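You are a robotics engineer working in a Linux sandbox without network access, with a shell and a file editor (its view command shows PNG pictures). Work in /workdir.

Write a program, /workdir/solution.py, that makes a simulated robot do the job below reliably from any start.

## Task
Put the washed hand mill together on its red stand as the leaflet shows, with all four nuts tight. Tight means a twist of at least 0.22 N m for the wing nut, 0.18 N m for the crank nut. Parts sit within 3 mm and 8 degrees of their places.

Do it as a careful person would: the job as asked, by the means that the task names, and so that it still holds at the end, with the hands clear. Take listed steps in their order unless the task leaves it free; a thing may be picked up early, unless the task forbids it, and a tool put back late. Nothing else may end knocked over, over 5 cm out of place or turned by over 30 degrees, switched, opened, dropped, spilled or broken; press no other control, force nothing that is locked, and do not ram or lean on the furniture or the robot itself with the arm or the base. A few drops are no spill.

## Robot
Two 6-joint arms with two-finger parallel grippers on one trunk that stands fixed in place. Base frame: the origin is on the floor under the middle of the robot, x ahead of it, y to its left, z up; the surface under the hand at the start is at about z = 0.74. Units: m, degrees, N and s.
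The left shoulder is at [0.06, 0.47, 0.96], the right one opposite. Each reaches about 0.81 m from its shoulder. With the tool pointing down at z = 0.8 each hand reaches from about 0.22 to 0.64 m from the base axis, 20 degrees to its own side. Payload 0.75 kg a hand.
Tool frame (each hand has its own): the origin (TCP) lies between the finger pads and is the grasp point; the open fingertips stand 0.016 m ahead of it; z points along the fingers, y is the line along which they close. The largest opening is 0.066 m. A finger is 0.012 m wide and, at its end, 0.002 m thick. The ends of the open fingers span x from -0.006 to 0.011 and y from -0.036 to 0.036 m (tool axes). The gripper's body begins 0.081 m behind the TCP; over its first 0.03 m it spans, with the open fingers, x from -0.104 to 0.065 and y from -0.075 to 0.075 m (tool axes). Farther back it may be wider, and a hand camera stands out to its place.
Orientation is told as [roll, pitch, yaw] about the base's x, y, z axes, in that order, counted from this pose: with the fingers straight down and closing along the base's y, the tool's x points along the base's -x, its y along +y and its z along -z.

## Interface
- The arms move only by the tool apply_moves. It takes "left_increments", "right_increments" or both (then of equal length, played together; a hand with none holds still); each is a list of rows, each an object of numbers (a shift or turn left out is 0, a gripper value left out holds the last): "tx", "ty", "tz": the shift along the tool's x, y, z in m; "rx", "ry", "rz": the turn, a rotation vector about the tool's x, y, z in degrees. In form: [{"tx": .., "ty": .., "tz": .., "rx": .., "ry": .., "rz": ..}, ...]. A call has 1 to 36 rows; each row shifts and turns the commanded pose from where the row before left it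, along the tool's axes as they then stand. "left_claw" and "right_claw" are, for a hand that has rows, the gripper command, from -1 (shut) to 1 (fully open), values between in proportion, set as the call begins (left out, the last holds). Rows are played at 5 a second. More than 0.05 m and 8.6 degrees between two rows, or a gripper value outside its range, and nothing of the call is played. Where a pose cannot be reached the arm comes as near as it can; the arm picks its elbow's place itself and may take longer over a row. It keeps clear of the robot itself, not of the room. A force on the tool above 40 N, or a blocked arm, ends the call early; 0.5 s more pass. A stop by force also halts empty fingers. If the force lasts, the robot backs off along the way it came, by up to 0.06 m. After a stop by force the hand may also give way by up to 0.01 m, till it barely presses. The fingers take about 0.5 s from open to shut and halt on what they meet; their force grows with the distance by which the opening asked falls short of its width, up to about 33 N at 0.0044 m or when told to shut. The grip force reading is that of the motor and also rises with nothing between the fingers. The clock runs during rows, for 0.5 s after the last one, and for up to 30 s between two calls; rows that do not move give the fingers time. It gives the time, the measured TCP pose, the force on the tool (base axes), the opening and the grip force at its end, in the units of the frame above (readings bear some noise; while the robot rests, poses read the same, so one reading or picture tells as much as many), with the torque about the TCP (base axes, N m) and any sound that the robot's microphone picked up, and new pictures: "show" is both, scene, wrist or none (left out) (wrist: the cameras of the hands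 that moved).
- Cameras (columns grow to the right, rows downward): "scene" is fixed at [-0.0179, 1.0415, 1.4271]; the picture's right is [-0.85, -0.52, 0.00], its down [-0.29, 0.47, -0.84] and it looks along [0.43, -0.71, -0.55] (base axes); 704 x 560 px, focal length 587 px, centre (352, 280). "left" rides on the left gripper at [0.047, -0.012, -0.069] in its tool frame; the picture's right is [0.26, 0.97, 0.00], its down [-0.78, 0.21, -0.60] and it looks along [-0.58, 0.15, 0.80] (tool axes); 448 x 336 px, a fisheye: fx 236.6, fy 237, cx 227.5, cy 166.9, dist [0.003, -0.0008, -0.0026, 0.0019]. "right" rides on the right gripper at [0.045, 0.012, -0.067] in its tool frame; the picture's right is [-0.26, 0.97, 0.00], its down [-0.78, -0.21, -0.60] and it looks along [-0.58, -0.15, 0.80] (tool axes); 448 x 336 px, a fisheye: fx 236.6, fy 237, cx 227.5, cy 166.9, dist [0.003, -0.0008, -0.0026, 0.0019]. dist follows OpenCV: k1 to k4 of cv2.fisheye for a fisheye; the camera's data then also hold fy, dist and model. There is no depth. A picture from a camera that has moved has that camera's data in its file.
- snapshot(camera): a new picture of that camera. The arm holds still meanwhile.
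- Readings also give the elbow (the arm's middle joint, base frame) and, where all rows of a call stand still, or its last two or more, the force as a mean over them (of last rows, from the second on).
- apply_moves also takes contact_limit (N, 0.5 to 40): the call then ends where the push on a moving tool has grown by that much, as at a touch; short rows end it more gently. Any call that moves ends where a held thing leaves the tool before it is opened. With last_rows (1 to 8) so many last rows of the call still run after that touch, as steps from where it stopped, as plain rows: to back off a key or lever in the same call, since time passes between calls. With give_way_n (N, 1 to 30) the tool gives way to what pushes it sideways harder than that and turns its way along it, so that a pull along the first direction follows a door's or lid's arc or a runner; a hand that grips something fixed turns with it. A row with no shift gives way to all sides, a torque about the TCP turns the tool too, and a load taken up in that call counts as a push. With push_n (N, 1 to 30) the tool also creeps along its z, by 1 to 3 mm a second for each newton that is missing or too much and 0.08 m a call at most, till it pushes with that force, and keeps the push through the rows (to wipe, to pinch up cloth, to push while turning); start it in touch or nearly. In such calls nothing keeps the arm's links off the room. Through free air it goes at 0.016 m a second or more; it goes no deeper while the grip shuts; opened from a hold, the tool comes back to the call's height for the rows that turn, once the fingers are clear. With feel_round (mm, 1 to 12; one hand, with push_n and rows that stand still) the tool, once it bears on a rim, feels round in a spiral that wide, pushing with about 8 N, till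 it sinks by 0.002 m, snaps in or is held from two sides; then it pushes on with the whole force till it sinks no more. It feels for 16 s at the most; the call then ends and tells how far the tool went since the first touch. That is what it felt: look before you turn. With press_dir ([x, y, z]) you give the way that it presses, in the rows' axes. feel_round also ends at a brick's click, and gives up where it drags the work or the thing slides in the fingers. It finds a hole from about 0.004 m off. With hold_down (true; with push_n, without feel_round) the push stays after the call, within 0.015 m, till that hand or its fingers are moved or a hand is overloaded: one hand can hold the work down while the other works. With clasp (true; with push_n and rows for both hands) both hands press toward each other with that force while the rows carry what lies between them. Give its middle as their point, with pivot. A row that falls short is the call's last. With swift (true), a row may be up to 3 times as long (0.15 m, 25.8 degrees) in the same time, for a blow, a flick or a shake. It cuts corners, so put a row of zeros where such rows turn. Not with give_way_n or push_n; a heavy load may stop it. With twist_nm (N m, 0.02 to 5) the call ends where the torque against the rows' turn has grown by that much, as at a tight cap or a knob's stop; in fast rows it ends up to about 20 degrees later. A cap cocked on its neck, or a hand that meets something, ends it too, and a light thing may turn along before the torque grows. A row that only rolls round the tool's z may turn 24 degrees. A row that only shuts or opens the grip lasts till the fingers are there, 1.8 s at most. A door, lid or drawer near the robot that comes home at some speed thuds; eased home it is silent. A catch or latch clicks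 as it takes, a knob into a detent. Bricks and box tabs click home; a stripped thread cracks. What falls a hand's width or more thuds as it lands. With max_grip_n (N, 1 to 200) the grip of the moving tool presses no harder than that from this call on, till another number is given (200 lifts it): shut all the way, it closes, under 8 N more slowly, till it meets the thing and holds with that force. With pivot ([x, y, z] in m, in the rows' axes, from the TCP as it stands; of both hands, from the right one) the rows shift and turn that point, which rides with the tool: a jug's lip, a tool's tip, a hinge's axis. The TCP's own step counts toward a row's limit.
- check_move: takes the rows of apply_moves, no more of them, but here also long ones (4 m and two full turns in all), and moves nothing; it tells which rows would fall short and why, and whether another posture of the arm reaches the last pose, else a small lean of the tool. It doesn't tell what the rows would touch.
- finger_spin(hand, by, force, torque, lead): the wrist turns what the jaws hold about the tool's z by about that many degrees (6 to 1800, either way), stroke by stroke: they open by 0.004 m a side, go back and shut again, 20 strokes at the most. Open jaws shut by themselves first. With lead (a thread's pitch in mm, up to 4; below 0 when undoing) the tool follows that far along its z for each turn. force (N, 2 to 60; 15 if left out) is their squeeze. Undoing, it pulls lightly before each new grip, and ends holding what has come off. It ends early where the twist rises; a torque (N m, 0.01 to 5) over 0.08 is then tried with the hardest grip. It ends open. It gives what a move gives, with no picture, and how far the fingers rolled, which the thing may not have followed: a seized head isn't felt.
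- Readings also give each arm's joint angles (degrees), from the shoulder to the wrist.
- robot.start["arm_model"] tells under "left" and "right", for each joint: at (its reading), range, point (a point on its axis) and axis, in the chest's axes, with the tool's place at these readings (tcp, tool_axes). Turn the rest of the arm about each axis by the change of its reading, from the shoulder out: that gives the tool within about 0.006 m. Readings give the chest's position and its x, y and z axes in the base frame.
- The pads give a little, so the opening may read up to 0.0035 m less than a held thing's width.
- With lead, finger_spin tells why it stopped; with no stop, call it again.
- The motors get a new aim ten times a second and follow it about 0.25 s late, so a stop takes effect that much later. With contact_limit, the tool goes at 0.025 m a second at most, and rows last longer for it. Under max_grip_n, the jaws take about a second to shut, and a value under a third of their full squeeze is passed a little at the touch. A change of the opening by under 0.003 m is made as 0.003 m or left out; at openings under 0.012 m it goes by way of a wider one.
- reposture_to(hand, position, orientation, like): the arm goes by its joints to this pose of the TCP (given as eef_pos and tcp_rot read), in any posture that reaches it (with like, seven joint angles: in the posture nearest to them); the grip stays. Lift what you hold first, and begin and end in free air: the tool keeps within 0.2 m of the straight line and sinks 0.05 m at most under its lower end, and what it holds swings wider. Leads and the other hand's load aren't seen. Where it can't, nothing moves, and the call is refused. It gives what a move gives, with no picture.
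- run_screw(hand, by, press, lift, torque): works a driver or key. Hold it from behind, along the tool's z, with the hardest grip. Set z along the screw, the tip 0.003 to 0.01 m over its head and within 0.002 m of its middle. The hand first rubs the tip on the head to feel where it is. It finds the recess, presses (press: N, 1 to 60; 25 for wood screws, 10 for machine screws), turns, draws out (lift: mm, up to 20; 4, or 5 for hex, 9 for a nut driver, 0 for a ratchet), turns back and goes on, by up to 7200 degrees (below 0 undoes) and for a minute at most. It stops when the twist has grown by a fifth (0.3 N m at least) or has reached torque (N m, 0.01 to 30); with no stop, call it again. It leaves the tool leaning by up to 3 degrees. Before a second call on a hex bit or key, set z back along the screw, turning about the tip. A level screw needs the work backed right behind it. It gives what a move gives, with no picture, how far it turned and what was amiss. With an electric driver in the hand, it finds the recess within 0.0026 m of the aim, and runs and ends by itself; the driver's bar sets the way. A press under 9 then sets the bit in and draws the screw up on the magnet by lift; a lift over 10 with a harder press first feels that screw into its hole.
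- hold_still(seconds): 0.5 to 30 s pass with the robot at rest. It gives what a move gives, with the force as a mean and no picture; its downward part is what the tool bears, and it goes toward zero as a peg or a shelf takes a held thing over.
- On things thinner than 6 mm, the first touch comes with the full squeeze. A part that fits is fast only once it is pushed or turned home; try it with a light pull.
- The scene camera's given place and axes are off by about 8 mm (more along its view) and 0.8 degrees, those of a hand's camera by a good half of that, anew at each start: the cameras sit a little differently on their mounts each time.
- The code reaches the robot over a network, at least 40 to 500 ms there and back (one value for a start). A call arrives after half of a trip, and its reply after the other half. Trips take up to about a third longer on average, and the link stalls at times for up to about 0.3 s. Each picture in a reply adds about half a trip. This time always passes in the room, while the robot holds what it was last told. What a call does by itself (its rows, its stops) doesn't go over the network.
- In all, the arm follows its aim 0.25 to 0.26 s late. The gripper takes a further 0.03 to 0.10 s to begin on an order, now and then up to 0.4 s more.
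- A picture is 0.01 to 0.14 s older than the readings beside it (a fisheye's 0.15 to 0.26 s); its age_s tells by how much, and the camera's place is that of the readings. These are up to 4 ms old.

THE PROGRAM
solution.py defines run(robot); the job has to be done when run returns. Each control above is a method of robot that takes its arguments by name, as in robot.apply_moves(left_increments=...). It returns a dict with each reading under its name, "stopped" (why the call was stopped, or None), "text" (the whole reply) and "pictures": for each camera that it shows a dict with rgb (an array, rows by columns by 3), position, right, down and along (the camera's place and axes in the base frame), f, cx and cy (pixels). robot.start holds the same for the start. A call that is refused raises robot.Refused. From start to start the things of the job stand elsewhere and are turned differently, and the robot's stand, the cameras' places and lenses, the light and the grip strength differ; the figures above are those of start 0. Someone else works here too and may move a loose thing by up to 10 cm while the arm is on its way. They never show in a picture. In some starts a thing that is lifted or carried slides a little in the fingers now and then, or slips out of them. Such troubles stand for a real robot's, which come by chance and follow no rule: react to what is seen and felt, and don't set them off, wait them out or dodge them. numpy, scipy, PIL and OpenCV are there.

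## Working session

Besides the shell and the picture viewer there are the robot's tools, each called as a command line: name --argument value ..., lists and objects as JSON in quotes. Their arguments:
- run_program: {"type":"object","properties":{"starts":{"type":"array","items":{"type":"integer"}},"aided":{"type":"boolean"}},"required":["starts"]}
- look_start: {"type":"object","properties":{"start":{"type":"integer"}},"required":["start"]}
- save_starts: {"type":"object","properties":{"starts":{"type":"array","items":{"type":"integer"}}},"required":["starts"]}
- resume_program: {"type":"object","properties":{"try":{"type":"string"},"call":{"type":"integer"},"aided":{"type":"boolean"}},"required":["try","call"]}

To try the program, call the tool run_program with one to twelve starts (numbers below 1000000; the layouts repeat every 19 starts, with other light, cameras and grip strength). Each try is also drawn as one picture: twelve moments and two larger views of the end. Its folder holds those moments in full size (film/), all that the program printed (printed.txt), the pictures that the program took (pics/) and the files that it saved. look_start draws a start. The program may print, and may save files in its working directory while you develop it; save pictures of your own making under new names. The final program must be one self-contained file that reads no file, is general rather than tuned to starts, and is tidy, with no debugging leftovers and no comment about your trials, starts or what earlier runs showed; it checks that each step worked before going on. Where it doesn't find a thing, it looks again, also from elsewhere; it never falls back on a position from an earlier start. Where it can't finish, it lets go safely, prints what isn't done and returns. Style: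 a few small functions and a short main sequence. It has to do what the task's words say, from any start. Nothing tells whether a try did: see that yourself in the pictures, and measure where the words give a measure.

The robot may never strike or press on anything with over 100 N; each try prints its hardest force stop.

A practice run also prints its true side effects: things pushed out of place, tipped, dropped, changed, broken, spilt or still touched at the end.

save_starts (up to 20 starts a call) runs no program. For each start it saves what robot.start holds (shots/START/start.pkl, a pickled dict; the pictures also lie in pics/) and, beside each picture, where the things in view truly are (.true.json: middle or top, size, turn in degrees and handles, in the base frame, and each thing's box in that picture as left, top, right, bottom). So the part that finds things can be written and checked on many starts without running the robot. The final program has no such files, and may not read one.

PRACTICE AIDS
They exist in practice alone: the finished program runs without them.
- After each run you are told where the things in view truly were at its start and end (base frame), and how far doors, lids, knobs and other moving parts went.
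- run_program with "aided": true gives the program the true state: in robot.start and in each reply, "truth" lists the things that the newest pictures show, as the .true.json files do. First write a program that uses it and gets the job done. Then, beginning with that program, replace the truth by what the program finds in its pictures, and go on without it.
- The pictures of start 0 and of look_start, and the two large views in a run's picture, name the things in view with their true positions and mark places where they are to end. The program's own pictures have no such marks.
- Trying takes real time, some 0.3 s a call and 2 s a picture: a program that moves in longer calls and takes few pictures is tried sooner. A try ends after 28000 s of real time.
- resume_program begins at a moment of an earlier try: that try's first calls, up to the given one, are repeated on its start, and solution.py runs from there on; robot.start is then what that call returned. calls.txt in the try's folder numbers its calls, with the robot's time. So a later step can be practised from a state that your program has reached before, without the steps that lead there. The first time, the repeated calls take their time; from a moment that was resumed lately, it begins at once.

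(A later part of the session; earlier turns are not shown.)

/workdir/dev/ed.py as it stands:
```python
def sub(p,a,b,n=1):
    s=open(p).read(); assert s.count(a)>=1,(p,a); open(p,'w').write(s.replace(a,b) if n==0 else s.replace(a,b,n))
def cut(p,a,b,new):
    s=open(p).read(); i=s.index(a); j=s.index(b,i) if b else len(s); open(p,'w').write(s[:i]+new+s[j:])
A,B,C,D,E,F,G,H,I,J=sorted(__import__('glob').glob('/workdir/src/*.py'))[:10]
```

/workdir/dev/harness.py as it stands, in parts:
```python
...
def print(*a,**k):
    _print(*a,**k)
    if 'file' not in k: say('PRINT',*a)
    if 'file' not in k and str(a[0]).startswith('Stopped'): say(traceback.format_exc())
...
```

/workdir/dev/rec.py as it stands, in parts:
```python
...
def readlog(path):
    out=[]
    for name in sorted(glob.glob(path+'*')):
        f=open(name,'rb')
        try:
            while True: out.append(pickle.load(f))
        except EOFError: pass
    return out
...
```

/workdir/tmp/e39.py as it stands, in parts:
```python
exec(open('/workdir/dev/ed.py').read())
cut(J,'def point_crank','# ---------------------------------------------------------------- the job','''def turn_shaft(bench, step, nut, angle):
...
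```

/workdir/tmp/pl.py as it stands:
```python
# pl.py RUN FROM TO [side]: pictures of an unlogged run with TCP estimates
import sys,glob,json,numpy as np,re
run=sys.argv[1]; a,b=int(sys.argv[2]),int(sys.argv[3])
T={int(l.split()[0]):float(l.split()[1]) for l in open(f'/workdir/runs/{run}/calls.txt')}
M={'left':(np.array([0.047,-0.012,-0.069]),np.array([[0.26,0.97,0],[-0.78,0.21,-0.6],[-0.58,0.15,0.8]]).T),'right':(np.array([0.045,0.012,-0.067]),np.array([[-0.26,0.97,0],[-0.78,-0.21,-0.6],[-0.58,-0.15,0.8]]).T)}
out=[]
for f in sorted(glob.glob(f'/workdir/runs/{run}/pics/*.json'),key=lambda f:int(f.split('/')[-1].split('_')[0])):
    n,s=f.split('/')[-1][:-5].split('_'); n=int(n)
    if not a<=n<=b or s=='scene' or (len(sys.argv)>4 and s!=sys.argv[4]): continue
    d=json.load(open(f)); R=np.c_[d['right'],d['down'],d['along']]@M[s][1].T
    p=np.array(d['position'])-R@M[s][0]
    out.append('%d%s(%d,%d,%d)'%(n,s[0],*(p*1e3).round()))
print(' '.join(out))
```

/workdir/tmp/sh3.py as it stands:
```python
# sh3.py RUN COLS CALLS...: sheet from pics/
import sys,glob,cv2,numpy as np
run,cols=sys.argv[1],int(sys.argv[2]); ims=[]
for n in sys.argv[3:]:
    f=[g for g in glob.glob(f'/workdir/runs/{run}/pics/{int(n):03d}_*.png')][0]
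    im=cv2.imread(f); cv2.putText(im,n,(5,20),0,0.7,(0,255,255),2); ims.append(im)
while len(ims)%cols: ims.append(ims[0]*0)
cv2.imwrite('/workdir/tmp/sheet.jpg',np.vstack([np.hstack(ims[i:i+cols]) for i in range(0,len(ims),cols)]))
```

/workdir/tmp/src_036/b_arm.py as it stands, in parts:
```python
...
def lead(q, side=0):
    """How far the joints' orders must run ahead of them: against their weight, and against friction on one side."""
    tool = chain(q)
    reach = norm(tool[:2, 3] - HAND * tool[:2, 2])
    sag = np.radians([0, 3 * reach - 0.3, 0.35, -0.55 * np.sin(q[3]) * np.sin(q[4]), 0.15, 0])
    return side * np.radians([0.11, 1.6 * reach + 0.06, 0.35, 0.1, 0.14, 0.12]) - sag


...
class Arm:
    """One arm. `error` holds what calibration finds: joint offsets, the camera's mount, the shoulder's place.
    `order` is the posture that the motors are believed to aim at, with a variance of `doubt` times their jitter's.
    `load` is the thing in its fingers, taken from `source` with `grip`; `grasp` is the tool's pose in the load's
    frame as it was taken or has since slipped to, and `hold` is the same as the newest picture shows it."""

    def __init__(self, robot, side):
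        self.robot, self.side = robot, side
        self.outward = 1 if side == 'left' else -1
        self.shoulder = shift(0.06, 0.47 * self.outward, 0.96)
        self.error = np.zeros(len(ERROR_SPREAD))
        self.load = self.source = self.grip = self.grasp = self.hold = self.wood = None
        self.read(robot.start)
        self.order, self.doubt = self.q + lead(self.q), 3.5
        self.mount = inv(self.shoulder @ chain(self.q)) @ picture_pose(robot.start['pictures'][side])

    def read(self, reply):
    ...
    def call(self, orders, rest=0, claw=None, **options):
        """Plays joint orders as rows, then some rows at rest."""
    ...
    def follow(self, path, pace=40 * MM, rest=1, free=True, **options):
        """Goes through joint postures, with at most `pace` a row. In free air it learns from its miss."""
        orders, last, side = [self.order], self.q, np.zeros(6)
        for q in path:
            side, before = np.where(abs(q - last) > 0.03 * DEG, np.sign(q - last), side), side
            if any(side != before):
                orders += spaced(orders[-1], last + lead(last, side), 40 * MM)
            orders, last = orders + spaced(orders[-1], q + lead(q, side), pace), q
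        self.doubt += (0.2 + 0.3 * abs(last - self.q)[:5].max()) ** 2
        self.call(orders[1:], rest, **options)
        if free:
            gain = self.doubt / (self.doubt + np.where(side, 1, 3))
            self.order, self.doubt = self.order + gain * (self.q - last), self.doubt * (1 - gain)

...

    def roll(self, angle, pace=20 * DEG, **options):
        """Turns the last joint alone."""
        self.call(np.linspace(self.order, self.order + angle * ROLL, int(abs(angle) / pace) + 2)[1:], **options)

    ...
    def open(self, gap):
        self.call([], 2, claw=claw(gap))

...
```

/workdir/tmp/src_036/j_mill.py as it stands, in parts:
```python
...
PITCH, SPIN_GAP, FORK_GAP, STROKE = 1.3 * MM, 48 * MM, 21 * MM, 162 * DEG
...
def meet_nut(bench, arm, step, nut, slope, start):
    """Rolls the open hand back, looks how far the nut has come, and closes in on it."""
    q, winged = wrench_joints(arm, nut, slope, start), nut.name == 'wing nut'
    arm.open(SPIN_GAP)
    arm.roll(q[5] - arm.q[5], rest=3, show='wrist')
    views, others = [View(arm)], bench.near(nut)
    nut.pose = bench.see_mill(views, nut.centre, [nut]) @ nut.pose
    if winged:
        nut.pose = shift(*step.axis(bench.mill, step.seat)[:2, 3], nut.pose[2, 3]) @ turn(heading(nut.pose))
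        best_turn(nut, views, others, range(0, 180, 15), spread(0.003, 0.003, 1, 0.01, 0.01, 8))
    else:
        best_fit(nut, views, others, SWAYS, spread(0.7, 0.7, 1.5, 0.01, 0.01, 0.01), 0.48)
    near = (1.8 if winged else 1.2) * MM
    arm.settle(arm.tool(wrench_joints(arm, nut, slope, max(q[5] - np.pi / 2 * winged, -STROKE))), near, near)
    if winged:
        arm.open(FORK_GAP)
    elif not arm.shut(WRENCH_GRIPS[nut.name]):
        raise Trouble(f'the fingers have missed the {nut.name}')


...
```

```bash
cd /workdir && cat > tmp/w1.py <<'E'
# w1.py RUN FROM TO : compact readings
exec(open('/workdir/dev/rec.py').read()); import numpy as np
L=readlog(f'/workdir/runs/{sys.argv[1]}/log.pkl')
for n in range(int(sys.argv[2]),int(sys.argv[3])+1):
    _,k,r=L[n]; s='left' if 'left_increments' in k else 'right'; rows=k[s+'_increments']
    print(n,'rz%4.0f'%sum(x['rz'] for x in rows),'tz%5.1f'%(1e3*sum(x['tz'] for x in rows)),'%.0f %.0f %.0f'%tuple(np.array(r[s+'_eef_pos'])*1e3),'F %.0f %.0f %.0f'%tuple(r[s+'_force']),'g%.0f'%(r[s+'_finger_gap']*1e3),'P' if 'show' in k else '',(r['stopped'] or '')[:18])
E
python3 tmp/w1.py 035_start218 448 520
```

```text
448 rz  54 tz 49.8 530 -43 893 F -5 -4 -1 g48  
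449 rz  -0 tz 22.6 532 -42 873 F 1 0 1 g48  
450 rz   0 tz  0.0 532 -42 873 F 0 0 2 g48  
451 rz  -0 tz  0.0 532 -42 871 F 2 0 1 g48 P 
452 rz   0 tz  0.0 532 -43 871 F -2 -4 0 g21  
453 rz 155 tz -0.0 531 -43 868 F -3 -2 -0 g21  
454 rz -25 tz  0.0 531 -42 868 F 1 2 0 g48  
455 rz   0 tz  0.0 531 -42 866 F 2 1 2 g48  
456 rz-190 tz -0.0 530 -42 867 F 2 1 0 g48 P 
457 rz  -6 tz-16.5 531 -42 870 F 4 4 -1 g48  
458 rz   0 tz  0.0 531 -42 870 F 6 4 -1 g21  
459 rz 220 tz  0.0 531 -42 876 F 1 -0 0 g21  
460 rz -25 tz  0.0 531 -42 877 F -2 -1 -1 g48  
461 rz   0 tz  0.0 531 -42 877 F -1 -2 -2 g48  
462 rz-190 tz  0.0 532 -41 879 F -1 -1 1 g48 P 
463 rz  -5 tz 20.2 531 -42 868 F 1 1 1 g48  
464 rz   0 tz  0.0 530 -42 867 F -2 -1 0 g21  
465 rz 221 tz -0.0 527 -37 861 F 2 2 1 g21  stopped in row 10 
466 rz  11 tz  0.0 527 -37 861 F 3 3 1 g21  
467 rz  11 tz  0.0 524 -35 860 F 2 3 1 g22  
468 rz  11 tz  0.0 524 -32 862 F 4 6 4 g22  
469 rz  10 tz  0.0 523 -30 863 F 3 6 -1 g22  
470 rz   8 tz  0.0 523 -29 865 F 4 7 -1 g22  
471 rz   8 tz  0.0 524 -28 866 F 11 12 4 g22  
472 rz   5 tz  0.0 524 -28 868 F 8 9 -2 g22  
473 rz   9 tz  0.0 526 -28 869 F 12 12 4 g22  
474 rz   6 tz  0.0 526 -27 870 F 13 14 1 g22  
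475 rz   5 tz  0.0 526 -28 872 F 8 9 -2 g22  
476 rz   4 tz  0.0 527 -28 872 F 13 12 6 g22  
477 rz  -2 tz -0.0 527 -28 872 F 7 9 2 g22  
478 rz -25 tz -0.0 528 -37 866 F 1 -0 -0 g48  
479 rz   0 tz  0.0 528 -37 866 F 0 0 1 g48  
480 rz-190 tz -0.0 526 -39 861 F 1 1 0 g48 P 
481 rz -29 tz-20.4 531 -44 866 F 0 0 -2 g48  
482 rz   0 tz -0.6 531 -43 868 F 0 -0 -1 g48  
483 rz   0 tz  0.0 531 -43 870 F -1 -1 -2 g21  
484 rz 245 tz -0.0 530 -41 878 F -2 -1 -1 g21  
485 rz -25 tz  0.0 530 -40 878 F 1 1 0 g48  
486 rz   0 tz  0.0 530 -40 878 F 0 2 -0 g48  
487 rz-190 tz -0.0 531 -40 882 F 2 1 0 g48 P 
488 rz -60 tz 23.0 529 -43 862 F 0 0 -0 g48  
489 rz  -1 tz-25.1 530 -41 871 F 6 5 -0 g48  
490 rz   1 tz 20.2 530 -41 868 F -1 -2 -0 g48  
491 rz   0 tz  0.0 530 -43 865 F -5 -4 -0 g21  
492 rz 275 tz  0.0 530 -32 871 F 11 11 -1 g21  
493 rz -25 tz  0.0 532 -44 864 F -1 -1 0 g48  
494 rz   0 tz  0.0 531 -44 864 F -1 0 0 g48  
495 rz-192 tz  0.0 531 -44 864 F -2 -2 1 g48 P 
496 rz   7 tz-14.6 530 -43 866 F 7 4 -0 g48  
497 rz   0 tz  0.0 530 -43 866 F 5 5 -1 g21  
498 rz 210 tz -0.0 531 -43 870 F 2 0 0 g20  
499 rz -25 tz -0.0 531 -43 868 F 3 2 -1 g48  
500 rz   0 tz  0.0 531 -43 868 F 3 1 -1 g48  
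501 rz-191 tz -0.0 531 -43 870 F -0 0 0 g48 P 
502 rz  -4 tz 16.5 531 -42 865 F -5 -4 0 g48  
503 rz   0 tz  0.0 531 -41 865 F -3 -3 -0 g21  
504 rz 220 tz  0.0 532 -42 861 F 4 2 0 g20  
505 rz -25 tz -0.0 531 -42 863 F -2 -1 0 g48  
506 rz   0 tz  0.0 530 -42 863 F -1 -0 0 g48  
507 rz-190 tz  0.0 531 -42 862 F 2 1 0 g48 P 
508 rz  -1 tz-16.2 530 -43 864 F 6 4 -0 g48  
509 rz   0 tz  0.0 530 -44 864 F 3 1 -1 g21  
510 rz 216 tz -0.0 529 -40 875 F 4 4 1 g21  
511 rz -25 tz -0.0 529 -42 874 F -2 -2 -1 g48  
512 rz   0 tz  0.0 529 -42 874 F -1 -1 -1 g48  
513 rz-191 tz -0.0 531 -42 876 F 2 2 0 g48 P 
514 rz  -9 tz 19.9 529 -42 863 F -1 -0 0 g48  
515 rz  -0 tz-20.4 530 -43 863 F 2 2 -2 g48  
516 rz  -0 tz -0.0 529 -42 864 F 3 3 -0 g48  
517 rz   0 tz  0.0 530 -42 866 F 6 3 1 g21  
518 rz 225 tz  0.0 530 -42 873 F 0 -0 -0 g21  
519 rz -25 tz  0.0 531 -41 876 F -2 -2 -1 g48  
520 rz   0 tz  0.0 531 -41 876 F -2 -2 -1 g48  
```

```bash
cd /workdir && for f in runs/029*/say.txt runs/03*/say.txt; do grep -B2 "Starting over.*passed its limit\|TROUBLE.*passed its limit\|rouble.*passed its limit" $f | cut -c1-170 | sed "s|^|$(echo $f | cut -c6-17) |"; done | head -60; grep -c "passed its limit" runs/029*/say.txt runs/03*/say.txt | grep -v ":0"
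```

```text
029_start177 [169]    glide lower [-1.5 -0.4 -3.8] miss [0.3 -0.4 0.1] 0.3deg F [3.2 -2.8 -1.5]
029_start177 [170]    glide lower [-0.3 0.4 -7.1] miss [0.3 -0.4 -0.9] 0.1deg F [0.2 -0.2 -0.2]
029_start177 [171] !! call Trouble the left arm was stopped (stopped in row 20 (left hand): the force on the tool passed its limit at 40 N (the readings are from after the stop); the 
029_start177 [171] PRINT Starting over, as the left arm was stopped (stopped in row 20 (left hand): the force on the tool passed its limit at 40 N (the readings are from after the sto
035_start215 [1047]    fit see_mill crank 1 sup 0.56 [0.1 -0.0 0.0 0.0 -0.0 -0.0]
035_start215 [1048]    glide settle [-1.6 0.7 1.9] miss [0.7 -0.2 0.7] 0.1deg F [4.0 -1.8 0.4]
035_start215 [1049] !! call Trouble the left arm was stopped (stopped in row 1 (left hand): the force on the tool passed its limit at 40 N (the readings are from after the stop); the 
035_start215 [1049] PRINT Starting over, as the left arm was stopped (stopped in row 1 (left hand): the force on the tool passed its limit at 40 N (the readings are from after the sto
runs/029_start177/say.txt:2
runs/035_start215/say.txt:2
```

```bash
cd /workdir && cat src/h_plan.py
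```

```text
# ---------------------------------------------------------------- planning

TRUNK = np.maximum(0.125 * (X < 0.187), ((X < 0.17) & (abs(Y) < 0.2))
                   * (0.23 + np.sqrt(np.maximum(0.17 ** 2 - X ** 2 - Y ** 2, 0)))).astype(np.float32)
BODY = Shape(box(-20, 20, 75, -100, -81), slab([(38, -74), (55, -61), (68, -79), (51, -96), (20, -96), (20, -84)], 24),
             box(-12, 12, 74, -100, -66), box(-104, -20, 24, -145, -95), box(-40, 38, 40, -200, -85), step=11 * MM).skin
FINGER_TIP = SHAPES['finger'].skin[SHAPES['finger'].skin[:, 2] > -8 * MM]
FINGER_ROOT = SHAPES['finger'].skin[SHAPES['finger'].skin[:, 2] <= -8 * MM][::5]
FOREARM_SKIN = Shape(box(-24, 24, 34, -90, 24), box(-34, 34, 34, -240, -90), step=14 * MM).skin
Plan = namedtuple('Plan', 'cost arm grip hold gap goal', defaults=[np.inf] + 5 * [None])


def both(points, gap):
    """Points of one finger, on both fingers at this opening."""
    points = points + (0, gap / 2, 0)
    return np.vstack([points, points * (1, -1, 1)])


def hand_points(*gaps):
    return np.vstack([BODY[::2], *(both(np.vstack([FINGER_ROOT[::3], FINGER_TIP[::10]]), gap) for gap in gaps)])


def spots(poses, points):
    """Where the points lie at each of many poses."""
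    poses = poses.astype(np.float32)
    return points.astype(np.float32) @ poses[:, :3, :3].swapaxes(1, 2) + poses[:, None, :3, 3]


class Terrain:
    """The heights of what stands on the table, widened by several margins."""
    MARGINS = {0: 0.0, 1: 1.5 * MM, 2: 3.5 * MM, 4: 6.5 * MM, 7: 12 * MM, 11: 20 * MM}

    def __init__(self, things, keep_off):
        heights = np.max([height_map(things), keep_off, TRUNK], 0)
        heights = np.where(heights > 0, heights + TABLE, 0).astype(np.float32)
        self.layers = [(cv2.dilate(heights, disc(radius)), margin) for radius, margin in self.MARGINS.items()]

    def room(self, points):
        """For each set of points, its distance from the things, up to 25 mm."""
        over, room = np.ravel_multi_index(cells(points), CELLS), np.full(len(points), 25 * MM)
        for layer, margin in self.layers:
            room = np.minimum(room, np.maximum((points[..., 2] - layer.take(over)).min(1), margin))
        return room

    def arm_room(self, arm, q, points):
        """The same for the forearm and for points that ride with the tool, with the table counted in."""
        rooms = []
        for some in np.array_split(q, len(q) // 200 + 1):
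            tools = arm.tool(some)
            forearms = tools @ shift(z=-HAND) @ turn(-some[:, 5]) @ turn(-some[:, 4], 1)
            places = np.hstack([spots(tools, points), spots(forearms, FOREARM_SKIN)])
            rooms.append(np.minimum(self.room(places), places[..., 2].min(1) - TABLE))
        return np.concatenate(rooms)


def strain(q):
    """How awkward postures are: near a joint's limit, or stretched; infinite where they cannot be taken."""
    margin = np.minimum(q - LIMITS[0], LIMITS[1] - q) / DEG
    cost = (np.clip(1 - margin / (10, 10, 30, 25, 20, 25), 0, 1) ** 2).sum(-1) * 2 + (q[..., 5] / np.pi) ** 2 * 0.2
    return np.where(margin.min(-1) > 0.8, cost, np.inf)


def slant(tools):
    """The angle between the fingers and straight down."""
    return np.arccos(np.clip(-tools[..., 2, 2], -1, 1))


def risk(arm, start, end, terrain, points):
    """The cost of a move, for the points that ride with the tool: very high where they would strike something, high
    where they come near it, and higher for a load that would fall far, onto other things or hardly within reach."""
    ends = spots(arm.tool(np.linspace(start, end, 5)), points[::20])
    way = np.linspace(start, end, int(norm(np.diff(ends, axis=0), axis=2).max() * 4 / (12 * MM)) + 2)
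    room, places = terrain.arm_room(arm, way, points), arm.tool(way)[:, :3, 3]
    fall = ends[..., 2].min(1).mean() - TABLE + 0.1 * np.mean(terrain.layers[-1][0][cells(places)] > 0)
    fall *= 1 + np.mean(norm((places - arm.shoulder[:3, 3])[:, :2], axis=1) > 0.6)
    cost = norm(places[-1] - places[0]) * (1 + 60 * fall * bool(arm.load)) + (np.clip(1 - room / 0.02, 0, 1) ** 2).sum()
    return cost, room < 3 * MM


def ways_up(arm, q, terrain, points):
    """Postures over this one, drawn back where they would be out of reach, with the costs of getting there."""
    tool, ways = arm.tool(q), [(0.0, q)]
    back = -unit((tool[:3, 3] - arm.shoulder[:3, 3]) * (1, 1, 0))
    for rise in np.arange(0.04, min(0.34, 1.15 - tool[2, 3]), 0.04):
        above = arm.joints(np.array([shift(*(rise * UP + b * back)) @ tool for b in np.arange(0, rise + 0.01, 0.02)]))
        for way in above[arm.reachable(above)][:1]:
            cost, tight = risk(arm, q, way, terrain, points)
            ways.append((cost + 100 * tight[tight.argmin():].sum(), way))
    return ways


def waypoints(arm, goal, terrain, points):
    """For each stage of the way to a goal: free postures at several heights, on the way and beside it."""
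    way = (arm.tool(goal) - arm.tool())[:3, 3]
    aside = unit(np.cross(UP, way))
    for q in np.linspace(arm.q, goal, int(norm(way[:2]) / 0.07) + 2)[1:-1]:
        lowest = carry(arm.tool(q), points)[:, 2].min() - TABLE
        stage = arm.joints(np.array([shift(*(side * MM * aside + (height * MM - lowest) * UP)) @ arm.tool(q)
                                     for side in range(-105, 106, 35) for height in (22, 45, 75, 110, 150, 215)]))
        stage = stage[np.isfinite(strain(stage)) & (abs(stage[:, 5] - q[5]) < 1)]
        stage = stage[terrain.arm_room(arm, stage, points) > 10 * MM] if len(stage) else stage
        if len(stage):
            yield [(0.0, q) for q in stage]


def route(arm, goal, terrain, points):
    """Postures that lead to a goal clear of everything. A load is carried low, and round what stands in the way."""
    paths = [(cost, [arm.q, q]) for cost, q in ways_up(arm, arm.q, terrain, points)]
    for stage in [*(waypoints(arm, goal, terrain, points) if arm.load else []), ways_up(arm, goal, terrain, points)]:
        longer, heads = [], arm.tool(np.array([path[-1] for _, path in paths]))[:, :3, 3]
        for extra, q in stage:
            best, bounds = (np.inf, []), norm(heads - arm.tool(q)[:3, 3], axis=1) + [cost for cost, _ in paths]
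            for k in itertools.takewhile(lambda k: bounds[k] < best[0], np.argsort(bounds)):
                cost, tight = risk(arm, paths[k][1][-1], q, terrain, points)
                best = min(best, (paths[k][0] + cost + 100 * tight.sum(), paths[k][1] + [q]), key=cheapest)
            longer.append((best[0] + extra, best[1]))
        paths = longer
    cost, path = min(paths, key=cheapest)
    if cost > 100:
        raise Blocked('there is no free way for the arm')
    return [q for last, q in zip(path, [*path[1:], goal]) if abs(q - last).max() > 1e-6]


class Grip:
    """A way to pinch a part, in millimetres and degrees in its own frame: at which height, how wide it is there, how
    far the fingertips reach past that point and from which sides. A wall is pinched at a `radius` and has a `slope`;
    a blade is pinched so far `along`; a knob stands `aside`. `middle` is the point across the fingers that meets the
    part. `tilts` bounds the hand's tilt against the part's axis; below zero the camera comes round to see the part's
    lower end. A grip in which the part may swing has a `cost`."""

    def __init__(self, z, width, past=5, sides=range(0, 360, 5), radius=0, slope=0, along=0, aside=0, middle=2.5,
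                 squeeze=200, tilts=(-176, 176), cost=0):
        self.width, self.sides = width * MM, np.radians(sides)
        self.squeeze, self.tilts, self.cost = squeeze, tilts, cost
        self.origin, self.point = shift(aside * MM), shift(along * MM, radius * MM, z * MM) @ turn(-slope * DEG, 0)
        self.pinch = shift(middle * MM, 0, TIP - past * MM)
        self.release = np.clip(self.width + 6 * MM, 14 * MM, OPENING)
        self.rolls = (0, np.pi) if radius or slope or along else (0,)

    def tools(self, limit, fine):
        """The tool's poses in the part's frame, tilted up to a limit. A tilted fingertip is drawn back a little."""
        tilts = np.arange(max(self.tilts[0], -limit), min(self.tilts[1], limit) + 1, 2 if fine else 8) * DEG
        back = np.reshape([shift(z=-min(2.5 * abs(np.sin(2 * tilt)), 1.5) * MM) for tilt in tilts], (-1, 4, 4))
        sides = turn(self.sides if fine or len(self.sides) < 13 else self.sides[::3])[:, None]
        return np.concatenate([self.origin @ sides @ self.point @ turn(np.pi + tilts, 1) @ turn(roll)
                               @ inv(self.pinch) @ back for roll in self.rolls]).reshape(-1, 4, 4)


def either_way(side, leeway):
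    return [side + half + angle for half in (0, 180) for angle in np.linspace(-leeway, leeway, 5)]


FLATS, CORNERS = range(0, 360, 60), range(30, 390, 60)
GRIPS = {
    'bush': [Grip(24.5, 34)],
    'shaft': [Grip(122, 16, 8, FLATS, tilts=(-24, 16)), Grip(88, 16, 7, FLATS, tilts=(-56, -32)),
              Grip(88, 17, 7, CORNERS, tilts=(-56, -32))],
    'sweeper': [Grip(18, 32, 5, CORNERS)],
    'round plate': [Grip(13.5, 31.2)],
    'auger': [Grip(31, 34, 8, tilts=(-56, -16))],
    'guard': [Grip(36, 4, 4.5, [*range(-20, 50, 5), *range(135, 205, 5)], 56),
              Grip(36, 4, 4.5, range(205, 340, 5), 56, cost=1.2)],
    'spacer': [Grip(18, 18, 8)],
    'eared plate': [Grip(13.5, 58)],
    'buffer': [Grip(5.5, 22, 4, squeeze=8)],
    'wing nut': [Grip(6.5, 17.5, 4.5, (0, 180), middle=0.7)],
    'hopper': [Grip(62, 3, 7, radius=51.3, slope=21.6)],
    'crank': [Grip(10.2, 26, 4, either_way(90, 15), tilts=(-32, 32))],
    'crank nut': [Grip(12.5, 31.4, middle=0.7)],
}
# These serve only to move a part about on the table.
SPARE_GRIPS = {
    'bush': [Grip(10, 23.4), Grip(14, 28, 3, [0], slope=90)],
    'shaft': [Grip(80, 16.5, 6, range(0, 360, 30), tilts=(-144, -32))],
    'sweeper': [Grip(21, 32, 2.5), *(Grip(6, 4, 6, (30, 150, 270), along=at, tilts=(104, 256)) for at in (28, 42))],
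    'round plate': [Grip(3.5, 39, 4, FLATS, 28.5, tilts=(104, 256))],
    'eared plate': [Grip(3.5, 26, 4, (90, 210, 330), 37, tilts=(104, 256))],
    'auger': [Grip(31, 34, 8), Grip(20, 34, 6), Grip(20, 40, 0, [0], slope=90)],
    'spacer': [Grip(21, 18, 3), Grip(13, 26, 2, [0], slope=90)],
    'buffer': [Grip(4.5, 9, 2, [0], slope=90, squeeze=8)],
    'wing nut': [Grip(18, 38.6, 5, (90, 270)), Grip(6, 12, 4, [0], slope=90)],
    'crank': [Grip(37, 25, 6, either_way(90, 35), aside=89.5),
              Grip(10.2, 26, 4, either_way(90, 40), tilts=(-56, 56), cost=2),
              Grip(7.5, 26, 5, either_way(0, 30), cost=3), Grip(37, 25, 6, aside=89.5, cost=4)],
    'crank nut': [Grip(14.5, 31.4, 3), Grip(9, 18, 3, [0], slope=90)],
}
LIFT, MOST_SLANT = 40 * MM, 70 * DEG


def reach_costs(arm, tools, rise):
    """How awkward it is to come straight down to these poses from so far above."""
    cost = np.maximum(strain(arm.joints(tools)), 0.8 * strain(arm.joints(shift(z=rise) @ tools)))
    return np.where(slant(tools) < MOST_SLANT, cost + (slant(tools) / (35 * DEG)) ** 2, np.inf)


def ease(arm, points, reach=np.inf):
    """How awkward it is for an arm to pinch something at these points, which it bears only within a reach."""
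    tools = np.array([turn(arm.bearing(points.T)) @ turn(np.pi - tilt, 1) for tilt in np.arange(0, 57, 7) * DEG])
    tools[..., :3, 3] = points
    return reach_costs(arm, tools, LIFT).min(0) + 9 * (norm((points - arm.shoulder[:3, 3])[:, :2], axis=1) > reach)


def crowding(arm, tools, gap, terrain, tip_terrain):
    """How tight it is for the hand at these poses; infinite where it would strike something."""
    tips = spots(tools, both(FINGER_TIP, gap))
    tip_room = np.where(tips[..., 2].min(1) > TABLE - 0.5 * MM, tip_terrain.room(tips), 0)
    room = terrain.arm_room(arm, arm.joints(tools), np.vstack([BODY, both(FINGER_ROOT, gap)]))
    cost = np.clip(1 - tip_room / (6 * MM), 0, 1) ** 2 + 1.5 * np.clip(1 - room / (12 * MM), 0, 1) ** 2
    return np.where((tip_room > 0.5 * MM) & (room > 1.2 * MM), cost + 4 * (room < 2.5 * MM), np.inf)


def pickups(arms, thing, grips, others, keep_off):
    """The ways to take a thing: for each arm and grip a plan of arrays, without a goal."""
    terrains = Terrain([*others, thing], keep_off), Terrain(others, keep_off)
    for fine in (False, True):
        ways = []
        for arm, (rank, grip) in itertools.product(arms, enumerate(grips)):
            holds = grip.tools(360 if lean(thing.pose) > 30 * DEG else 56, fine)
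            askew = np.arcsin(np.clip(abs((thing.pose @ holds)[:, 2, 1]), 0, 1)) * (thing.name != 'hopper')
            costs = reach_costs(arm, thing.pose @ holds, LIFT) + np.where(askew < 30 * DEG, 3 * askew ** 2, np.inf)
            holds, costs = holds[np.isfinite(costs)], costs[np.isfinite(costs)] + 0.3 * rank + grip.cost
            if len(holds):
                gaps = np.minimum(grip.width + np.array([18, 12, 7]) * MM, OPENING)
                tight = np.array([crowding(arm, thing.pose @ holds, gap, *terrains) + 0.3 * k
                                  for k, gap in enumerate(gaps)])
                ways.append(Plan(costs + tight.min(0), arm, grip, holds, gaps[tight.argmin(0)]))
        if least_cost(ways) < 2.5:
            break
    return ways


def least_cost(ways):
    return min((way.cost.min() for way in ways), default=np.inf)


def best_plan(ways, goals, goal_costs, rise, terrain):
    """The cheapest pair of a way to take a thing and a goal to let it go at."""
    best = Plan()
    for costs, arm, grip, holds, gaps, _ in ways:
        some = np.flatnonzero(np.isfinite(costs))
        some = some[::len(some) * len(goals) // 4000000 + 1]
        slants = np.arccos(np.clip(-holds[some, :3, 2] @ goals[:, 2, :3].T, -1, 1))
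        pairs = np.argwhere((slants < MOST_SLANT) & np.isfinite(goal_costs))
        rough = costs[some[pairs[:, 0]]] + goal_costs[pairs[:, 1]] + (slants[tuple(pairs.T)] / (35 * DEG)) ** 2
        pairs = pairs[np.argsort(rough)[:min((rough < best.cost).sum(), 200000)]]
        pairs[:, 0] = some[pairs[:, 0]]
        bounds = np.concatenate([reach_costs(arm, goals[goal] @ holds[hold], rise) + costs[hold] + goal_costs[goal]
                                 for hold, goal in np.array_split(pairs.T, 20, 1)])
        order = np.argsort(bounds)[:np.isfinite(bounds).sum()]
        for batch in np.array_split(order, len(order) // 150 + 1)[:100]:
            if not len(batch) or bounds[batch[0]] > best.cost:
                break
            hold, goal = pairs[batch].T
            total = bounds[batch] + crowding(arm, goals[goal] @ holds[hold], grip.release, terrain, terrain)
            k = total.argmin()
            best = min(best, Plan(total[k], arm, grip, holds[hold[k]], gaps[hold[k]], goals[goal[k]]), key=cheapest)
    return best
```

```bash
cd /workdir && python3 tmp/pl.py 036_start232 900 2000 left; echo; python3 tmp/pl.py 036_start228 54 620 left; echo; python3 tmp/pl.py 036_start239 54 420 left
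```

```text
902l(409,91,870) 907l(409,91,870) 913l(410,90,870) 919l(408,93,869) 924l(409,92,870) 930l(410,90,866) 935l(409,90,866) 944l(418,90,928) 945l(387,64,917) 946l(617,547,904) 947l(576,576,888) 949l(602,487,835) 954l(599,491,810) 957l(599,490,838) 963l(486,296,903) 964l(511,365,891) 965l(487,310,910) 966l(510,273,901) 967l(387,264,938) 968l(448,404,871) 969l(522,405,874) 970l(512,492,878) 971l(545,469,870) 972l(469,442,855) 973l(488,500,907) 974l(483,571,895) 976l(515,539,874) 983l(487,515,909) 984l(488,449,889) 985l(485,505,908) 986l(471,590,887) 987l(429,559,891) 988l(416,429,860) 989l(493,409,865) 990l(461,484,871) 991l(447,555,871) 992l(421,507,870) 993l(434,477,907) 994l(493,440,886) 997l(405,478,873) 1004l(443,488,907) 1005l(495,441,886) 1006l(457,486,910) 1007l(444,557,892) 1008l(499,439,888) 1009l(371,411,862) 1010l(449,388,866) 1011l(607,481,884) 1012l(560,528,871) 1013l(594,517,881) 1014l(607,488,908) 1015l(598,461,902) 1017l(596,546,874) 1022l(597,543,803) 1025l(596,543,832) 1029l(496,191,924) 1036l(457,161,997) 1037l(416,106,974) 1060l(294,-87,783) 1065l(295,-87,768) 1068l(294,-86,796) 1071l(457,169,972) 1075l(456,168,954) 1082l(482,158,1048) 1083l(501,190,1038) 1089l(316,-4,789) 1096l(319,-5,766) 1098l(319,-6,796) 1102l(454,163,967) 1106l(452,160,966) 1113l(447,165,1014) 1114l(427,153,1004) 1118l(452,161,960) 1125l(450,163,958) 1135l(451,163,960) 1142l(453,161,955) 1149l(451,164,957) 1158l(447,161,957) 1165l(453,162,952) 1172l(449,160,956) 1188l(451,160,953) 1195l(450,163,954) 1207l(451,160,1012) 1208l(435,171,1009) 1212l(449,162,954) 1219l(442,171,1062) 1220l(417,153,1054) 1224l(449,160,953) 1231l(439,163,1062) 1232l(389,152,1042)

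54l(418,600,1023) 63l(304,-81,798) 68l(309,-81,781) 71l(309,-80,808) 75l(498,256,833) 79l(499,256,825) 86l(500,245,867) 87l(510,243,866) 89l(557,104,937) 90l(502,56,913) 93l(584,77,934) 103l(585,75,879) 107l(586,75,920) 111l(497,257,943) 119l(499,260,976) 120l(531,314,956) 147l(318,-70,789) 151l(319,-69,772) 153l(319,-68,800) 158l(493,251,963) 162l(493,252,940) 169l(521,295,910) 170l(446,232,904) 171l(394,367,854) 172l(404,439,831) 175l(386,382,783) 180l(386,382,765) 182l(385,383,792) 188l(492,254,970) 192l(493,254,946) 199l(519,294,923) 200l(449,232,918) 201l(396,71,845) 202l(413,86,839) 205l(392,73,807) 209l(392,73,783) 214l(396,75,843) 215l(368,43,834) 218l(388,77,807) 222l(389,77,785) 224l(389,78,814) 229l(430,107,842) 230l(400,70,835) 231l(426,99,910) 232l(454,135,903) 234l(367,155,888) 235l(374,52,892) 236l(436,106,912) 237l(392,127,843) 238l(349,119,832) 239l(391,146,840) 240l(395,124,841) 241l(400,100,836) 244l(388,146,800) 250l(388,146,767) 252l(386,147,794) 257l(501,268,976) 262l(502,267,953) 268l(514,291,924) 269l(480,221,947) 270l(413,532,885) 271l(472,564,861) 274l(440,585,808) 280l(442,584,790) 282l(443,584,819) 287l(511,204,855) 293l(466,242,922) 294l(533,314,909) 295l(512,402,828) 296l(531,387,824) 299l(510,403,795) 304l(510,404,767) 306l(510,404,796) 309l(582,256,885) 315l(586,265,887) 316l(562,289,877) 323l(382,-86,796) 330l(385,-85,771) 333l(386,-85,800) 336l(454,336,885) 342l(461,327,889) 343l(450,284,876) 368l(332,-79,797) 375l(334,-79,772) 377l(334,-79,801) 380l(458,183,890) 386l(461,182,890) 387l(453,191,890) 388l(586,509,869) 390l(596,430,848) 392l(586,499,785) 399l(586,499,768) 403l(586,499,795) 409l(494,259,888) 416l(491,290,952) 417l(472,189,936) 418l(367,-5,822) 419l(386,19,819) 421l(371,3,781) 430l(368,2,760) 432l(369,2,789) 436l(580,256,876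) 443l(580,254,915) 444l(574,243,915) 450l(517,-10,773) 455l(525,-4,762) 457l(524,-3,790) 460l(454,321,881) 467l(465,324,914) 468l(466,347,909) 490l(402,39,822) 491l(371,12,814) 493l(400,41,779) 498l(400,40,761) 500l(401,41,792) 504l(456,184,878) 510l(457,174,915) 511l(468,169,911) 512l(579,266,914) 513l(575,274,910) 514l(600,373,828) 515l(588,350,827) 517l(582,371,784) 522l(584,372,763) 524l(586,372,792) 526l(519,454,788) 532l(532,449,828) 533l(542,434,824) 534l(536,452,907) 535l(472,387,889) 536l(495,475,902) 537l(525,550,865) 538l(437,536,840) 539l(522,447,831) 540l(529,422,827) 541l(545,455,827) 542l(523,452,828) 543l(511,467,825) 545l(522,449,791) 550l(523,449,760) 552l(524,449,790) 556l(584,258,881) 563l(575,253,929) 564l(537,229,933) 568l(583,257,875) 573l(579,257,869) 579l(581,256,875) 585l(582,257,873) 592l(581,257,874) 598l(583,256,870) 604l(580,258,872) 610l(583,256,868) 616l(580,258,873)

79l(444,46,833) 80l(429,33,839) 83l(445,43,794) 90l(444,43,776) 92l(443,44,804) 96l(453,255,832) 100l(455,253,825) 107l(462,258,866) 108l(469,240,867) 109l(516,96,936) 111l(529,131,918) 113l(539,71,934) 120l(539,69,877) 123l(540,69,917) 127l(450,254,938) 133l(453,258,975) 134l(483,311,946) 136l(300,251,867) 137l(307,195,852) 140l(285,274,782) 146l(287,272,765) 148l(288,272,795) 152l(447,245,968) 156l(445,244,944) 163l(473,294,907) 164l(434,195,912) 165l(438,408,855) 167l(428,479,825) 169l(417,419,776) 172l(429,417,854) 174l(463,391,852) 175l(451,417,909) 176l(380,469,881) 177l(426,499,876) 178l(481,356,894) 179l(358,327,874) 181l(373,457,871) 182l(354,522,843) 183l(427,466,851) 184l(365,463,855) 185l(336,526,827) 188l(365,449,790) 196l(365,446,771) 198l(364,448,799) 203l(450,244,976) 207l(448,244,951) 214l(474,294,918) 215l(405,224,925) 222l(289,-72,803) 229l(289,-69,779) 231l(289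,-68,806) 236l(453,254,987) 241l(451,255,962) 247l(471,289,943) 248l(419,229,933) 250l(379,601,887) 251l(428,641,864) 253l(356,660,810) 259l(357,661,792) 261l(357,662,820) 266l(462,314,852) 272l(481,297,913) 273l(404,225,921) 274l(614,121,819) 276l(626,160,791) 278l(635,102,789) 284l(638,104,769) 287l(638,105,797) 290l(532,264,879) 297l(535,253,889) 298l(525,207,885) 299l(289,61,829) 300l(311,58,824) 302l(291,68,794) 309l(289,70,767) 311l(290,70,796) 314l(414,328,888) 320l(417,318,889) 321l(417,363,872) 322l(333,148,829) 323l(342,122,827) 326l(336,151,792) 330l(336,149,766) 332l(336,150,797) 335l(415,181,890) 341l(419,175,887) 342l(396,139,885) 343l(594,534,871) 344l(574,601,843) 347l(591,524,791) 354l(590,525,773) 358l(589,526,803) 365l(444,252,885) 371l(441,291,948) 372l(432,185,944) 379l(353,-67,776) 386l(353,-72,758) 388l(354,-74,789) 392l(529,261,872) 398l(536,254,911) 399l(534,229,916) 400l(341,15,820) 401l(346,33,810) 404l(335,16,776) 410l(333,15,757) 412l(333,14,787) 415l(413,327,879)
```

```bash
cd /workdir && python3 tmp/sh3.py 036_start232 4 957 973 974 976 993 994 997 1004 1014 1017 1025 1036
```

```text
(no output)
```

View /workdir/tmp/sheet.jpg

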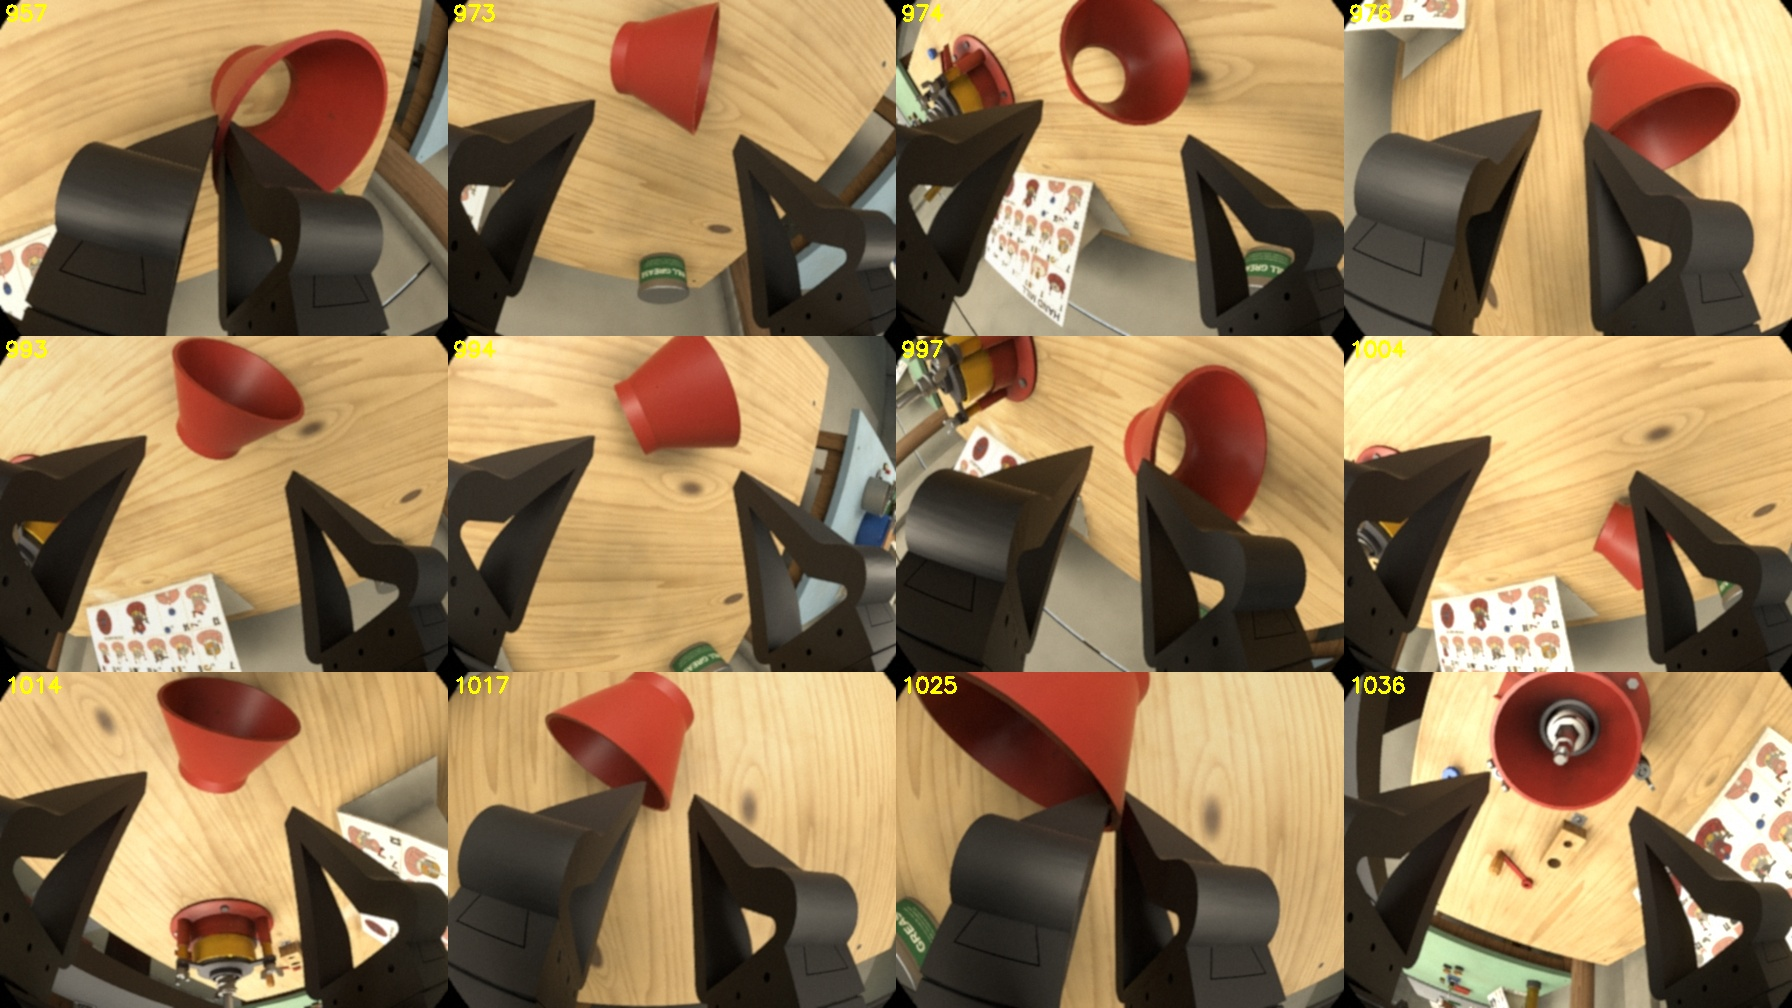

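```bash
cd /workdir && cat > tmp/e_slack.py <<'E'
exec(open('/workdir/dev/ed.py').read())
sub(B,'''    `order` is the posture that the motors are believed to aim at, with a variance of `doubt` times their jitter's.
''','''    `order` is the posture that the motors are believed to aim at, with a variance of `doubt` times their jitter's;
    `drag` is the part of it that works against the joints' friction.
''')
sub(B,'''        self.read(robot.start)
        self.order, self.doubt = self.q + lead(self.q), 3.5
''','''        self.read(robot.start)
        self.order, self.doubt, self.drag = self.q + lead(self.q), 3.5, 0
''')
sub(B,'''                self.order, self.doubt = self.q + lead(self.q), 3.5
                raise''','''                self.order, self.doubt, self.drag = self.q + lead(self.q), 3.5, 0
                raise''')
sub(B,'''        self.call(orders[1:], rest, **options)
''','''        self.drag = lead(last, side) - lead(last)
        self.call(orders[1:], rest, **options)
''')
sub(B,'''    def roll(self, angle''','''    def slacken(self):
        """Ends the pull against friction, under which the hand would creep on while it rolls."""
        drag, self.drag = self.drag, 0
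        if np.any(drag):
            self.call([self.order - drag])

    def roll(self, angle''')
sub(J,'''    if winged:
        arm.open(FORK_GAP)
''','''    if winged:
        arm.slacken()
        arm.open(FORK_GAP)
''')
E
python3 tmp/e_slack.py && diff -r src tmp/src_036 | grep -c '^[<>]'; awk 'length>120' src/*.py; cat dev/harness.py | head -90
```

```text
15
exec(open('/workdir/dev/rec.py').read()); load_src(globals())
np.set_printoptions(precision=2,suppress=True,linewidth=200,formatter={'float':lambda x:'%.1f'%x})
import re,traceback,inspect,shutil,resource
START=int(re.search(r'start(\d+)',os.getcwd()).group(1)) if 'start' in os.getcwd() else 0
ROBOT=None; SHOTS=[]; BENCH=None
def six(v): return np.r_[v[:3]/MM,v[3:]/DEG]
LOG=open('say.txt','w'); shutil.copytree('/workdir/src','src',dirs_exist_ok=True)
def say(*a): print(f'[{ROBOT.n if ROBOT else 0}]',*['%.3g'%x if isinstance(x,float) else x for x in a],flush=True,file=LOG)
exec(open('/workdir/dev/trace.py').read())
def checkpoint(b,tag):
    st=dict(tag=tag,things=[(t.name,t.pose) for t in b.things],mill=[b.things.index(t) for t in b.mill],keep_off=b.keep_off,ground=b.ground,table=b.table,
      arms=[dict(error=a.error,doubt=a.doubt,order=a.order,mount=a.mount,wood=a.wood) for a in b.arms])
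    pickle.dump(st,open(f'ck_{ROBOT.n}.pkl','wb'))
def restore(robot,ck):
    st=pickle.load(open(ck,'rb')); robot.n=int(re.search(r'ck_(\d+)',ck).group(1)); s0=pickle.load(open('/workdir/shots/0/start.pkl','rb'))
    robot.start={**robot.start,'pictures':s0['pictures']}; b=Bench(robot); b.things=[Thing(*t) for t in st['things']]; b.mill=[b.things[i] for i in st['mill']]; b.keep_off=st['keep_off']; b.ground=st['ground']; b.table=st.get('table',b.ground)
    for a,d in zip(b.arms,st['arms']): a.__dict__.update(d)
    return b
def flush_shots():
    if SHOTS: cv2.imwrite(f'shots_{SHOTS[0][0]:04d}.jpg',sheet([s for _,s in SHOTS],6)[...,::-1]); SHOTS.clear()
def shot(im,text):
    SHOTS.append((ROBOT.n if ROBOT else 0,label(im,f'{ROBOT.n if ROBOT else 0} {text}')))
    if len(SHOTS)>=24: flush_shots()
def true_of(arm,thing):
    T=[t for t in arm.reply.get('truth') or [] if NAMES.get(t['name'],t['name'])==thing.name or thing.name in t['name'] and thing.name not in NAMES.values()]
    if not T: return ''
    S=thing.skin; c=(S.min(0)+S.max(0))/2; t=min(T,key=lambda t:norm(c-t['centre']))
    return 'true-est %s tilt %s z %.0f'%((t['centre']-c)/MM,t.get('tilt'),(t['centre'][2]-TABLE)/MM)
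_fit=fit; VERBOSE=[True]
def fit(things,views,frame,leeway,others=(),reach=6):
    move,s=_fit(things,views,frame,leeway,others,reach); f=sys._getframe(1); who=[]
    while f and len(who)<6: who.append(f.f_code.co_name); f=f.f_back
    if VERBOSE[0] and not {'best_fit','find','tumbled'}&set(who) and who[0]!='see_load' and not(who[1]=='weigh' and reach==6):
        tag=who[2] if who[1]=='weigh' else who[1] if who[0]=='adjust' else who[0]
        say('   fit',tag,things[-1].name,len(views),'sup %.2f'%s,six(between(frame,move@frame)))
        T=[Thing(t.name,move@t.pose) for t in things]
        if tag!='see_mill':
            for v in views[:2]: shot(draw(v,T,240,others,rad=min(max(T[0].shape.radius*1.3,0.022),0.09),dot=11),f'{tag} {s:.2f}')
    if who[0] in('see_load','best_fit'): LAST.append(s)
    return move,s
LAST=[]
def _pre(b,arm,*a): LAST.clear(); arm.before=arm.hold; arm.g0=arm.grasp
def _post(v,b,arm,*a):
    P=inv(arm.grip.pinch); say('   load',arm.load.name,'sup %.2f/%.2f%s'%(LAST[0],max(LAST),'' if arm.g0 is arm.grasp else ' SLID'),six(between(inv(P),inv(arm.hold)@arm.before@inv(P))),'gap %.1f'%(arm.gap/MM),true_of(arm,arm.load))
    shot(draw(v,[arm.load],240,b.near(arm.load),rad=min(max(arm.load.shape.radius*1.3,0.028),0.09),dot=11),f'load {max(LAST):.2f}')
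wrap_fn(Bench,'see_load',_pre,_post)
_peek=Bench.peek
def peek(b,*a): b.seen=_peek(b,*a); return b.seen
Bench.peek=peek
def _seated(r,b,s,t):
    if not LAST: return
    say('seated' if r<3.5*MM else 'HEIGHT','%.1f'%(r/MM),t.name,np.array(s.offset(b.mill,t))/MM,'sup %.2f'%max(LAST),true_of(b.seen[-1].arm,t) if b.seen else 'no views')
    for v in b.seen: shot(draw(v,[t],240,b.near(t),rad=min(max(t.shape.radius*1.3,0.028),0.09),dot=11),f'height {r/MM:.1f}')
wrap_fn(None,'height_over_seat',lambda *a:LAST.clear(),_seated)
wrap_fn(None,'best_turn',lambda *a:LAST.clear(),lambda r,t,v,o,*a:sys._getframe(2).f_code.co_name in('meet_nut','point_crank') and v and (say('   turn',t.name,'sup %.2f'%max(LAST),'yaw %.0f'%(heading(t.pose)/DEG)),shot(draw(v[0],[t],240,o,dot=11),'turn %.2f'%max(LAST))))
_glide=Arm.glide
def glide(self,pose,*a,**k):
    h=self.tool(); _glide(self,pose,*a,**k); T=self.tool(); tip=lambda P:carry(P,TIP*UP)
    if VERBOSE[0]: say('   glide',sys._getframe(1).f_code.co_name,(tip(pose)-tip(h))/MM,'miss',(tip(T)-tip(pose))/MM,'%.1fdeg'%(norm(between(T,pose)[3:])/DEG),'F',np.array(self.reply[self.side+'_force']))
Arm.glide=glide
wrap_fn(None,'look_down',lambda *a:say('peck'))
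wrap_fn(None,'install',lambda b,s:checkpoint(b,s.name))
wrap_fn(None,'point_crank',lambda b,s:(checkpoint(b,'point'),say('== point')),lambda r,b,s:say('crank heading %.1f'%(wrap(heading(named(b.mill,'crank').pose)-heading(b.mill[0].pose))/DEG)))
wrap_fn(None,'tighten',lambda b,s,n:checkpoint(b,'tighten'))
wrap_fn(None,'calibrate',None,lambda r,*a:say('cal %.2f'%r))
wrap_fn(Bench,'explore',None,lambda r,b:(say('found',len(b.things),'of 21'),[say('   thing',t.name,where(t)) for t in b.things]))
wrap_fn(Bench,'search',lambda b,n,k,spot=None:say('search',n,spot),lambda t,*a:say('found',t.name,where(t)))
wrap_fn(Bench,'recover',lambda b:say('recover',[a.load and a.load.name for a in b.arms]))
wrap_fn(Arm,'shut',None,lambda r,a,g:say('   shut %.1f of %.1f'%(a.gap/MM,g.width/MM),r))
wrap_fn(Arm,'twist',None,lambda r,a:say('twist %.2f'%r,'j5 %.0f'%(a.q[5]/DEG),np.array(a.reply[a.side+'_force'])))
wrap_fn(None,'meet_nut',None,lambda r,b,a,s,n,*x:say('nut %.1f'%((n.pose[2,3]-b.mill[0].pose[2,3])/MM),'j5 %.0f'%(a.q[5]/DEG),'gap %.1f'%(a.gap/MM)))
wrap_fn(Arm,'roll',None,lambda v,a,angle,*x,**k:[say('   truth',t['name'],np.array(t['centre'])/MM,t.get('yaw'),t.get('tilt')) for t in a.reply.get('truth') or [] if ('crank' in t['name'] or 'nut' in t['name']) and t['centre'][2]>0.83] if 'show' in k else say('   roll %.0f'%(angle/DEG),'j5 %.0f'%(a.q[5]/DEG),'gap %.1f'%(a.gap/MM),'F',np.array(a.reply[a.side+'_force']),'M %.2f'%a.reply[a.side+'_moment'][2]))
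_print=print
def print(*a,**k):
    _print(*a,**k)
    if 'file' not in k: say('PRINT',*a)
    if 'file' not in k and str(a[0]).startswith('Stopped'): say(traceback.format_exc())
def guarded(f,dog=6500,calls=1500):
    def run(robot):
        global ROBOT; watchdog(dog); ROBOT=Rec(robot); ROBOT.most=calls; t0=time.time()
        try: f(ROBOT)
        except Exception: say(traceback.format_exc()); print('FAILED',traceback.format_exc().splitlines()[-1])
        finally: flush_shots(); say('end rss',resource.getrusage(resource.RUSAGE_SELF).ru_maxrss//1024,'wall %.0f cpu %.0f'%(time.time()-t0,time.process_time()))
    return run
def restore_state(robot):
    st=pickle.load(open(f'/workdir/tmp/state_{START}.pkl','rb')); pickle.dump(st,open(f'ck_{st["n"]}.pkl','wb')); b=restore(robot,f'ck_{st["n"]}.pkl')
    for a,l in zip(b.arms,st['loads']):
        if l: a.load=b.things[l[0]]; a.grip=all_grips(a.load.name)[l[1]]
    return b,st['frames']
```

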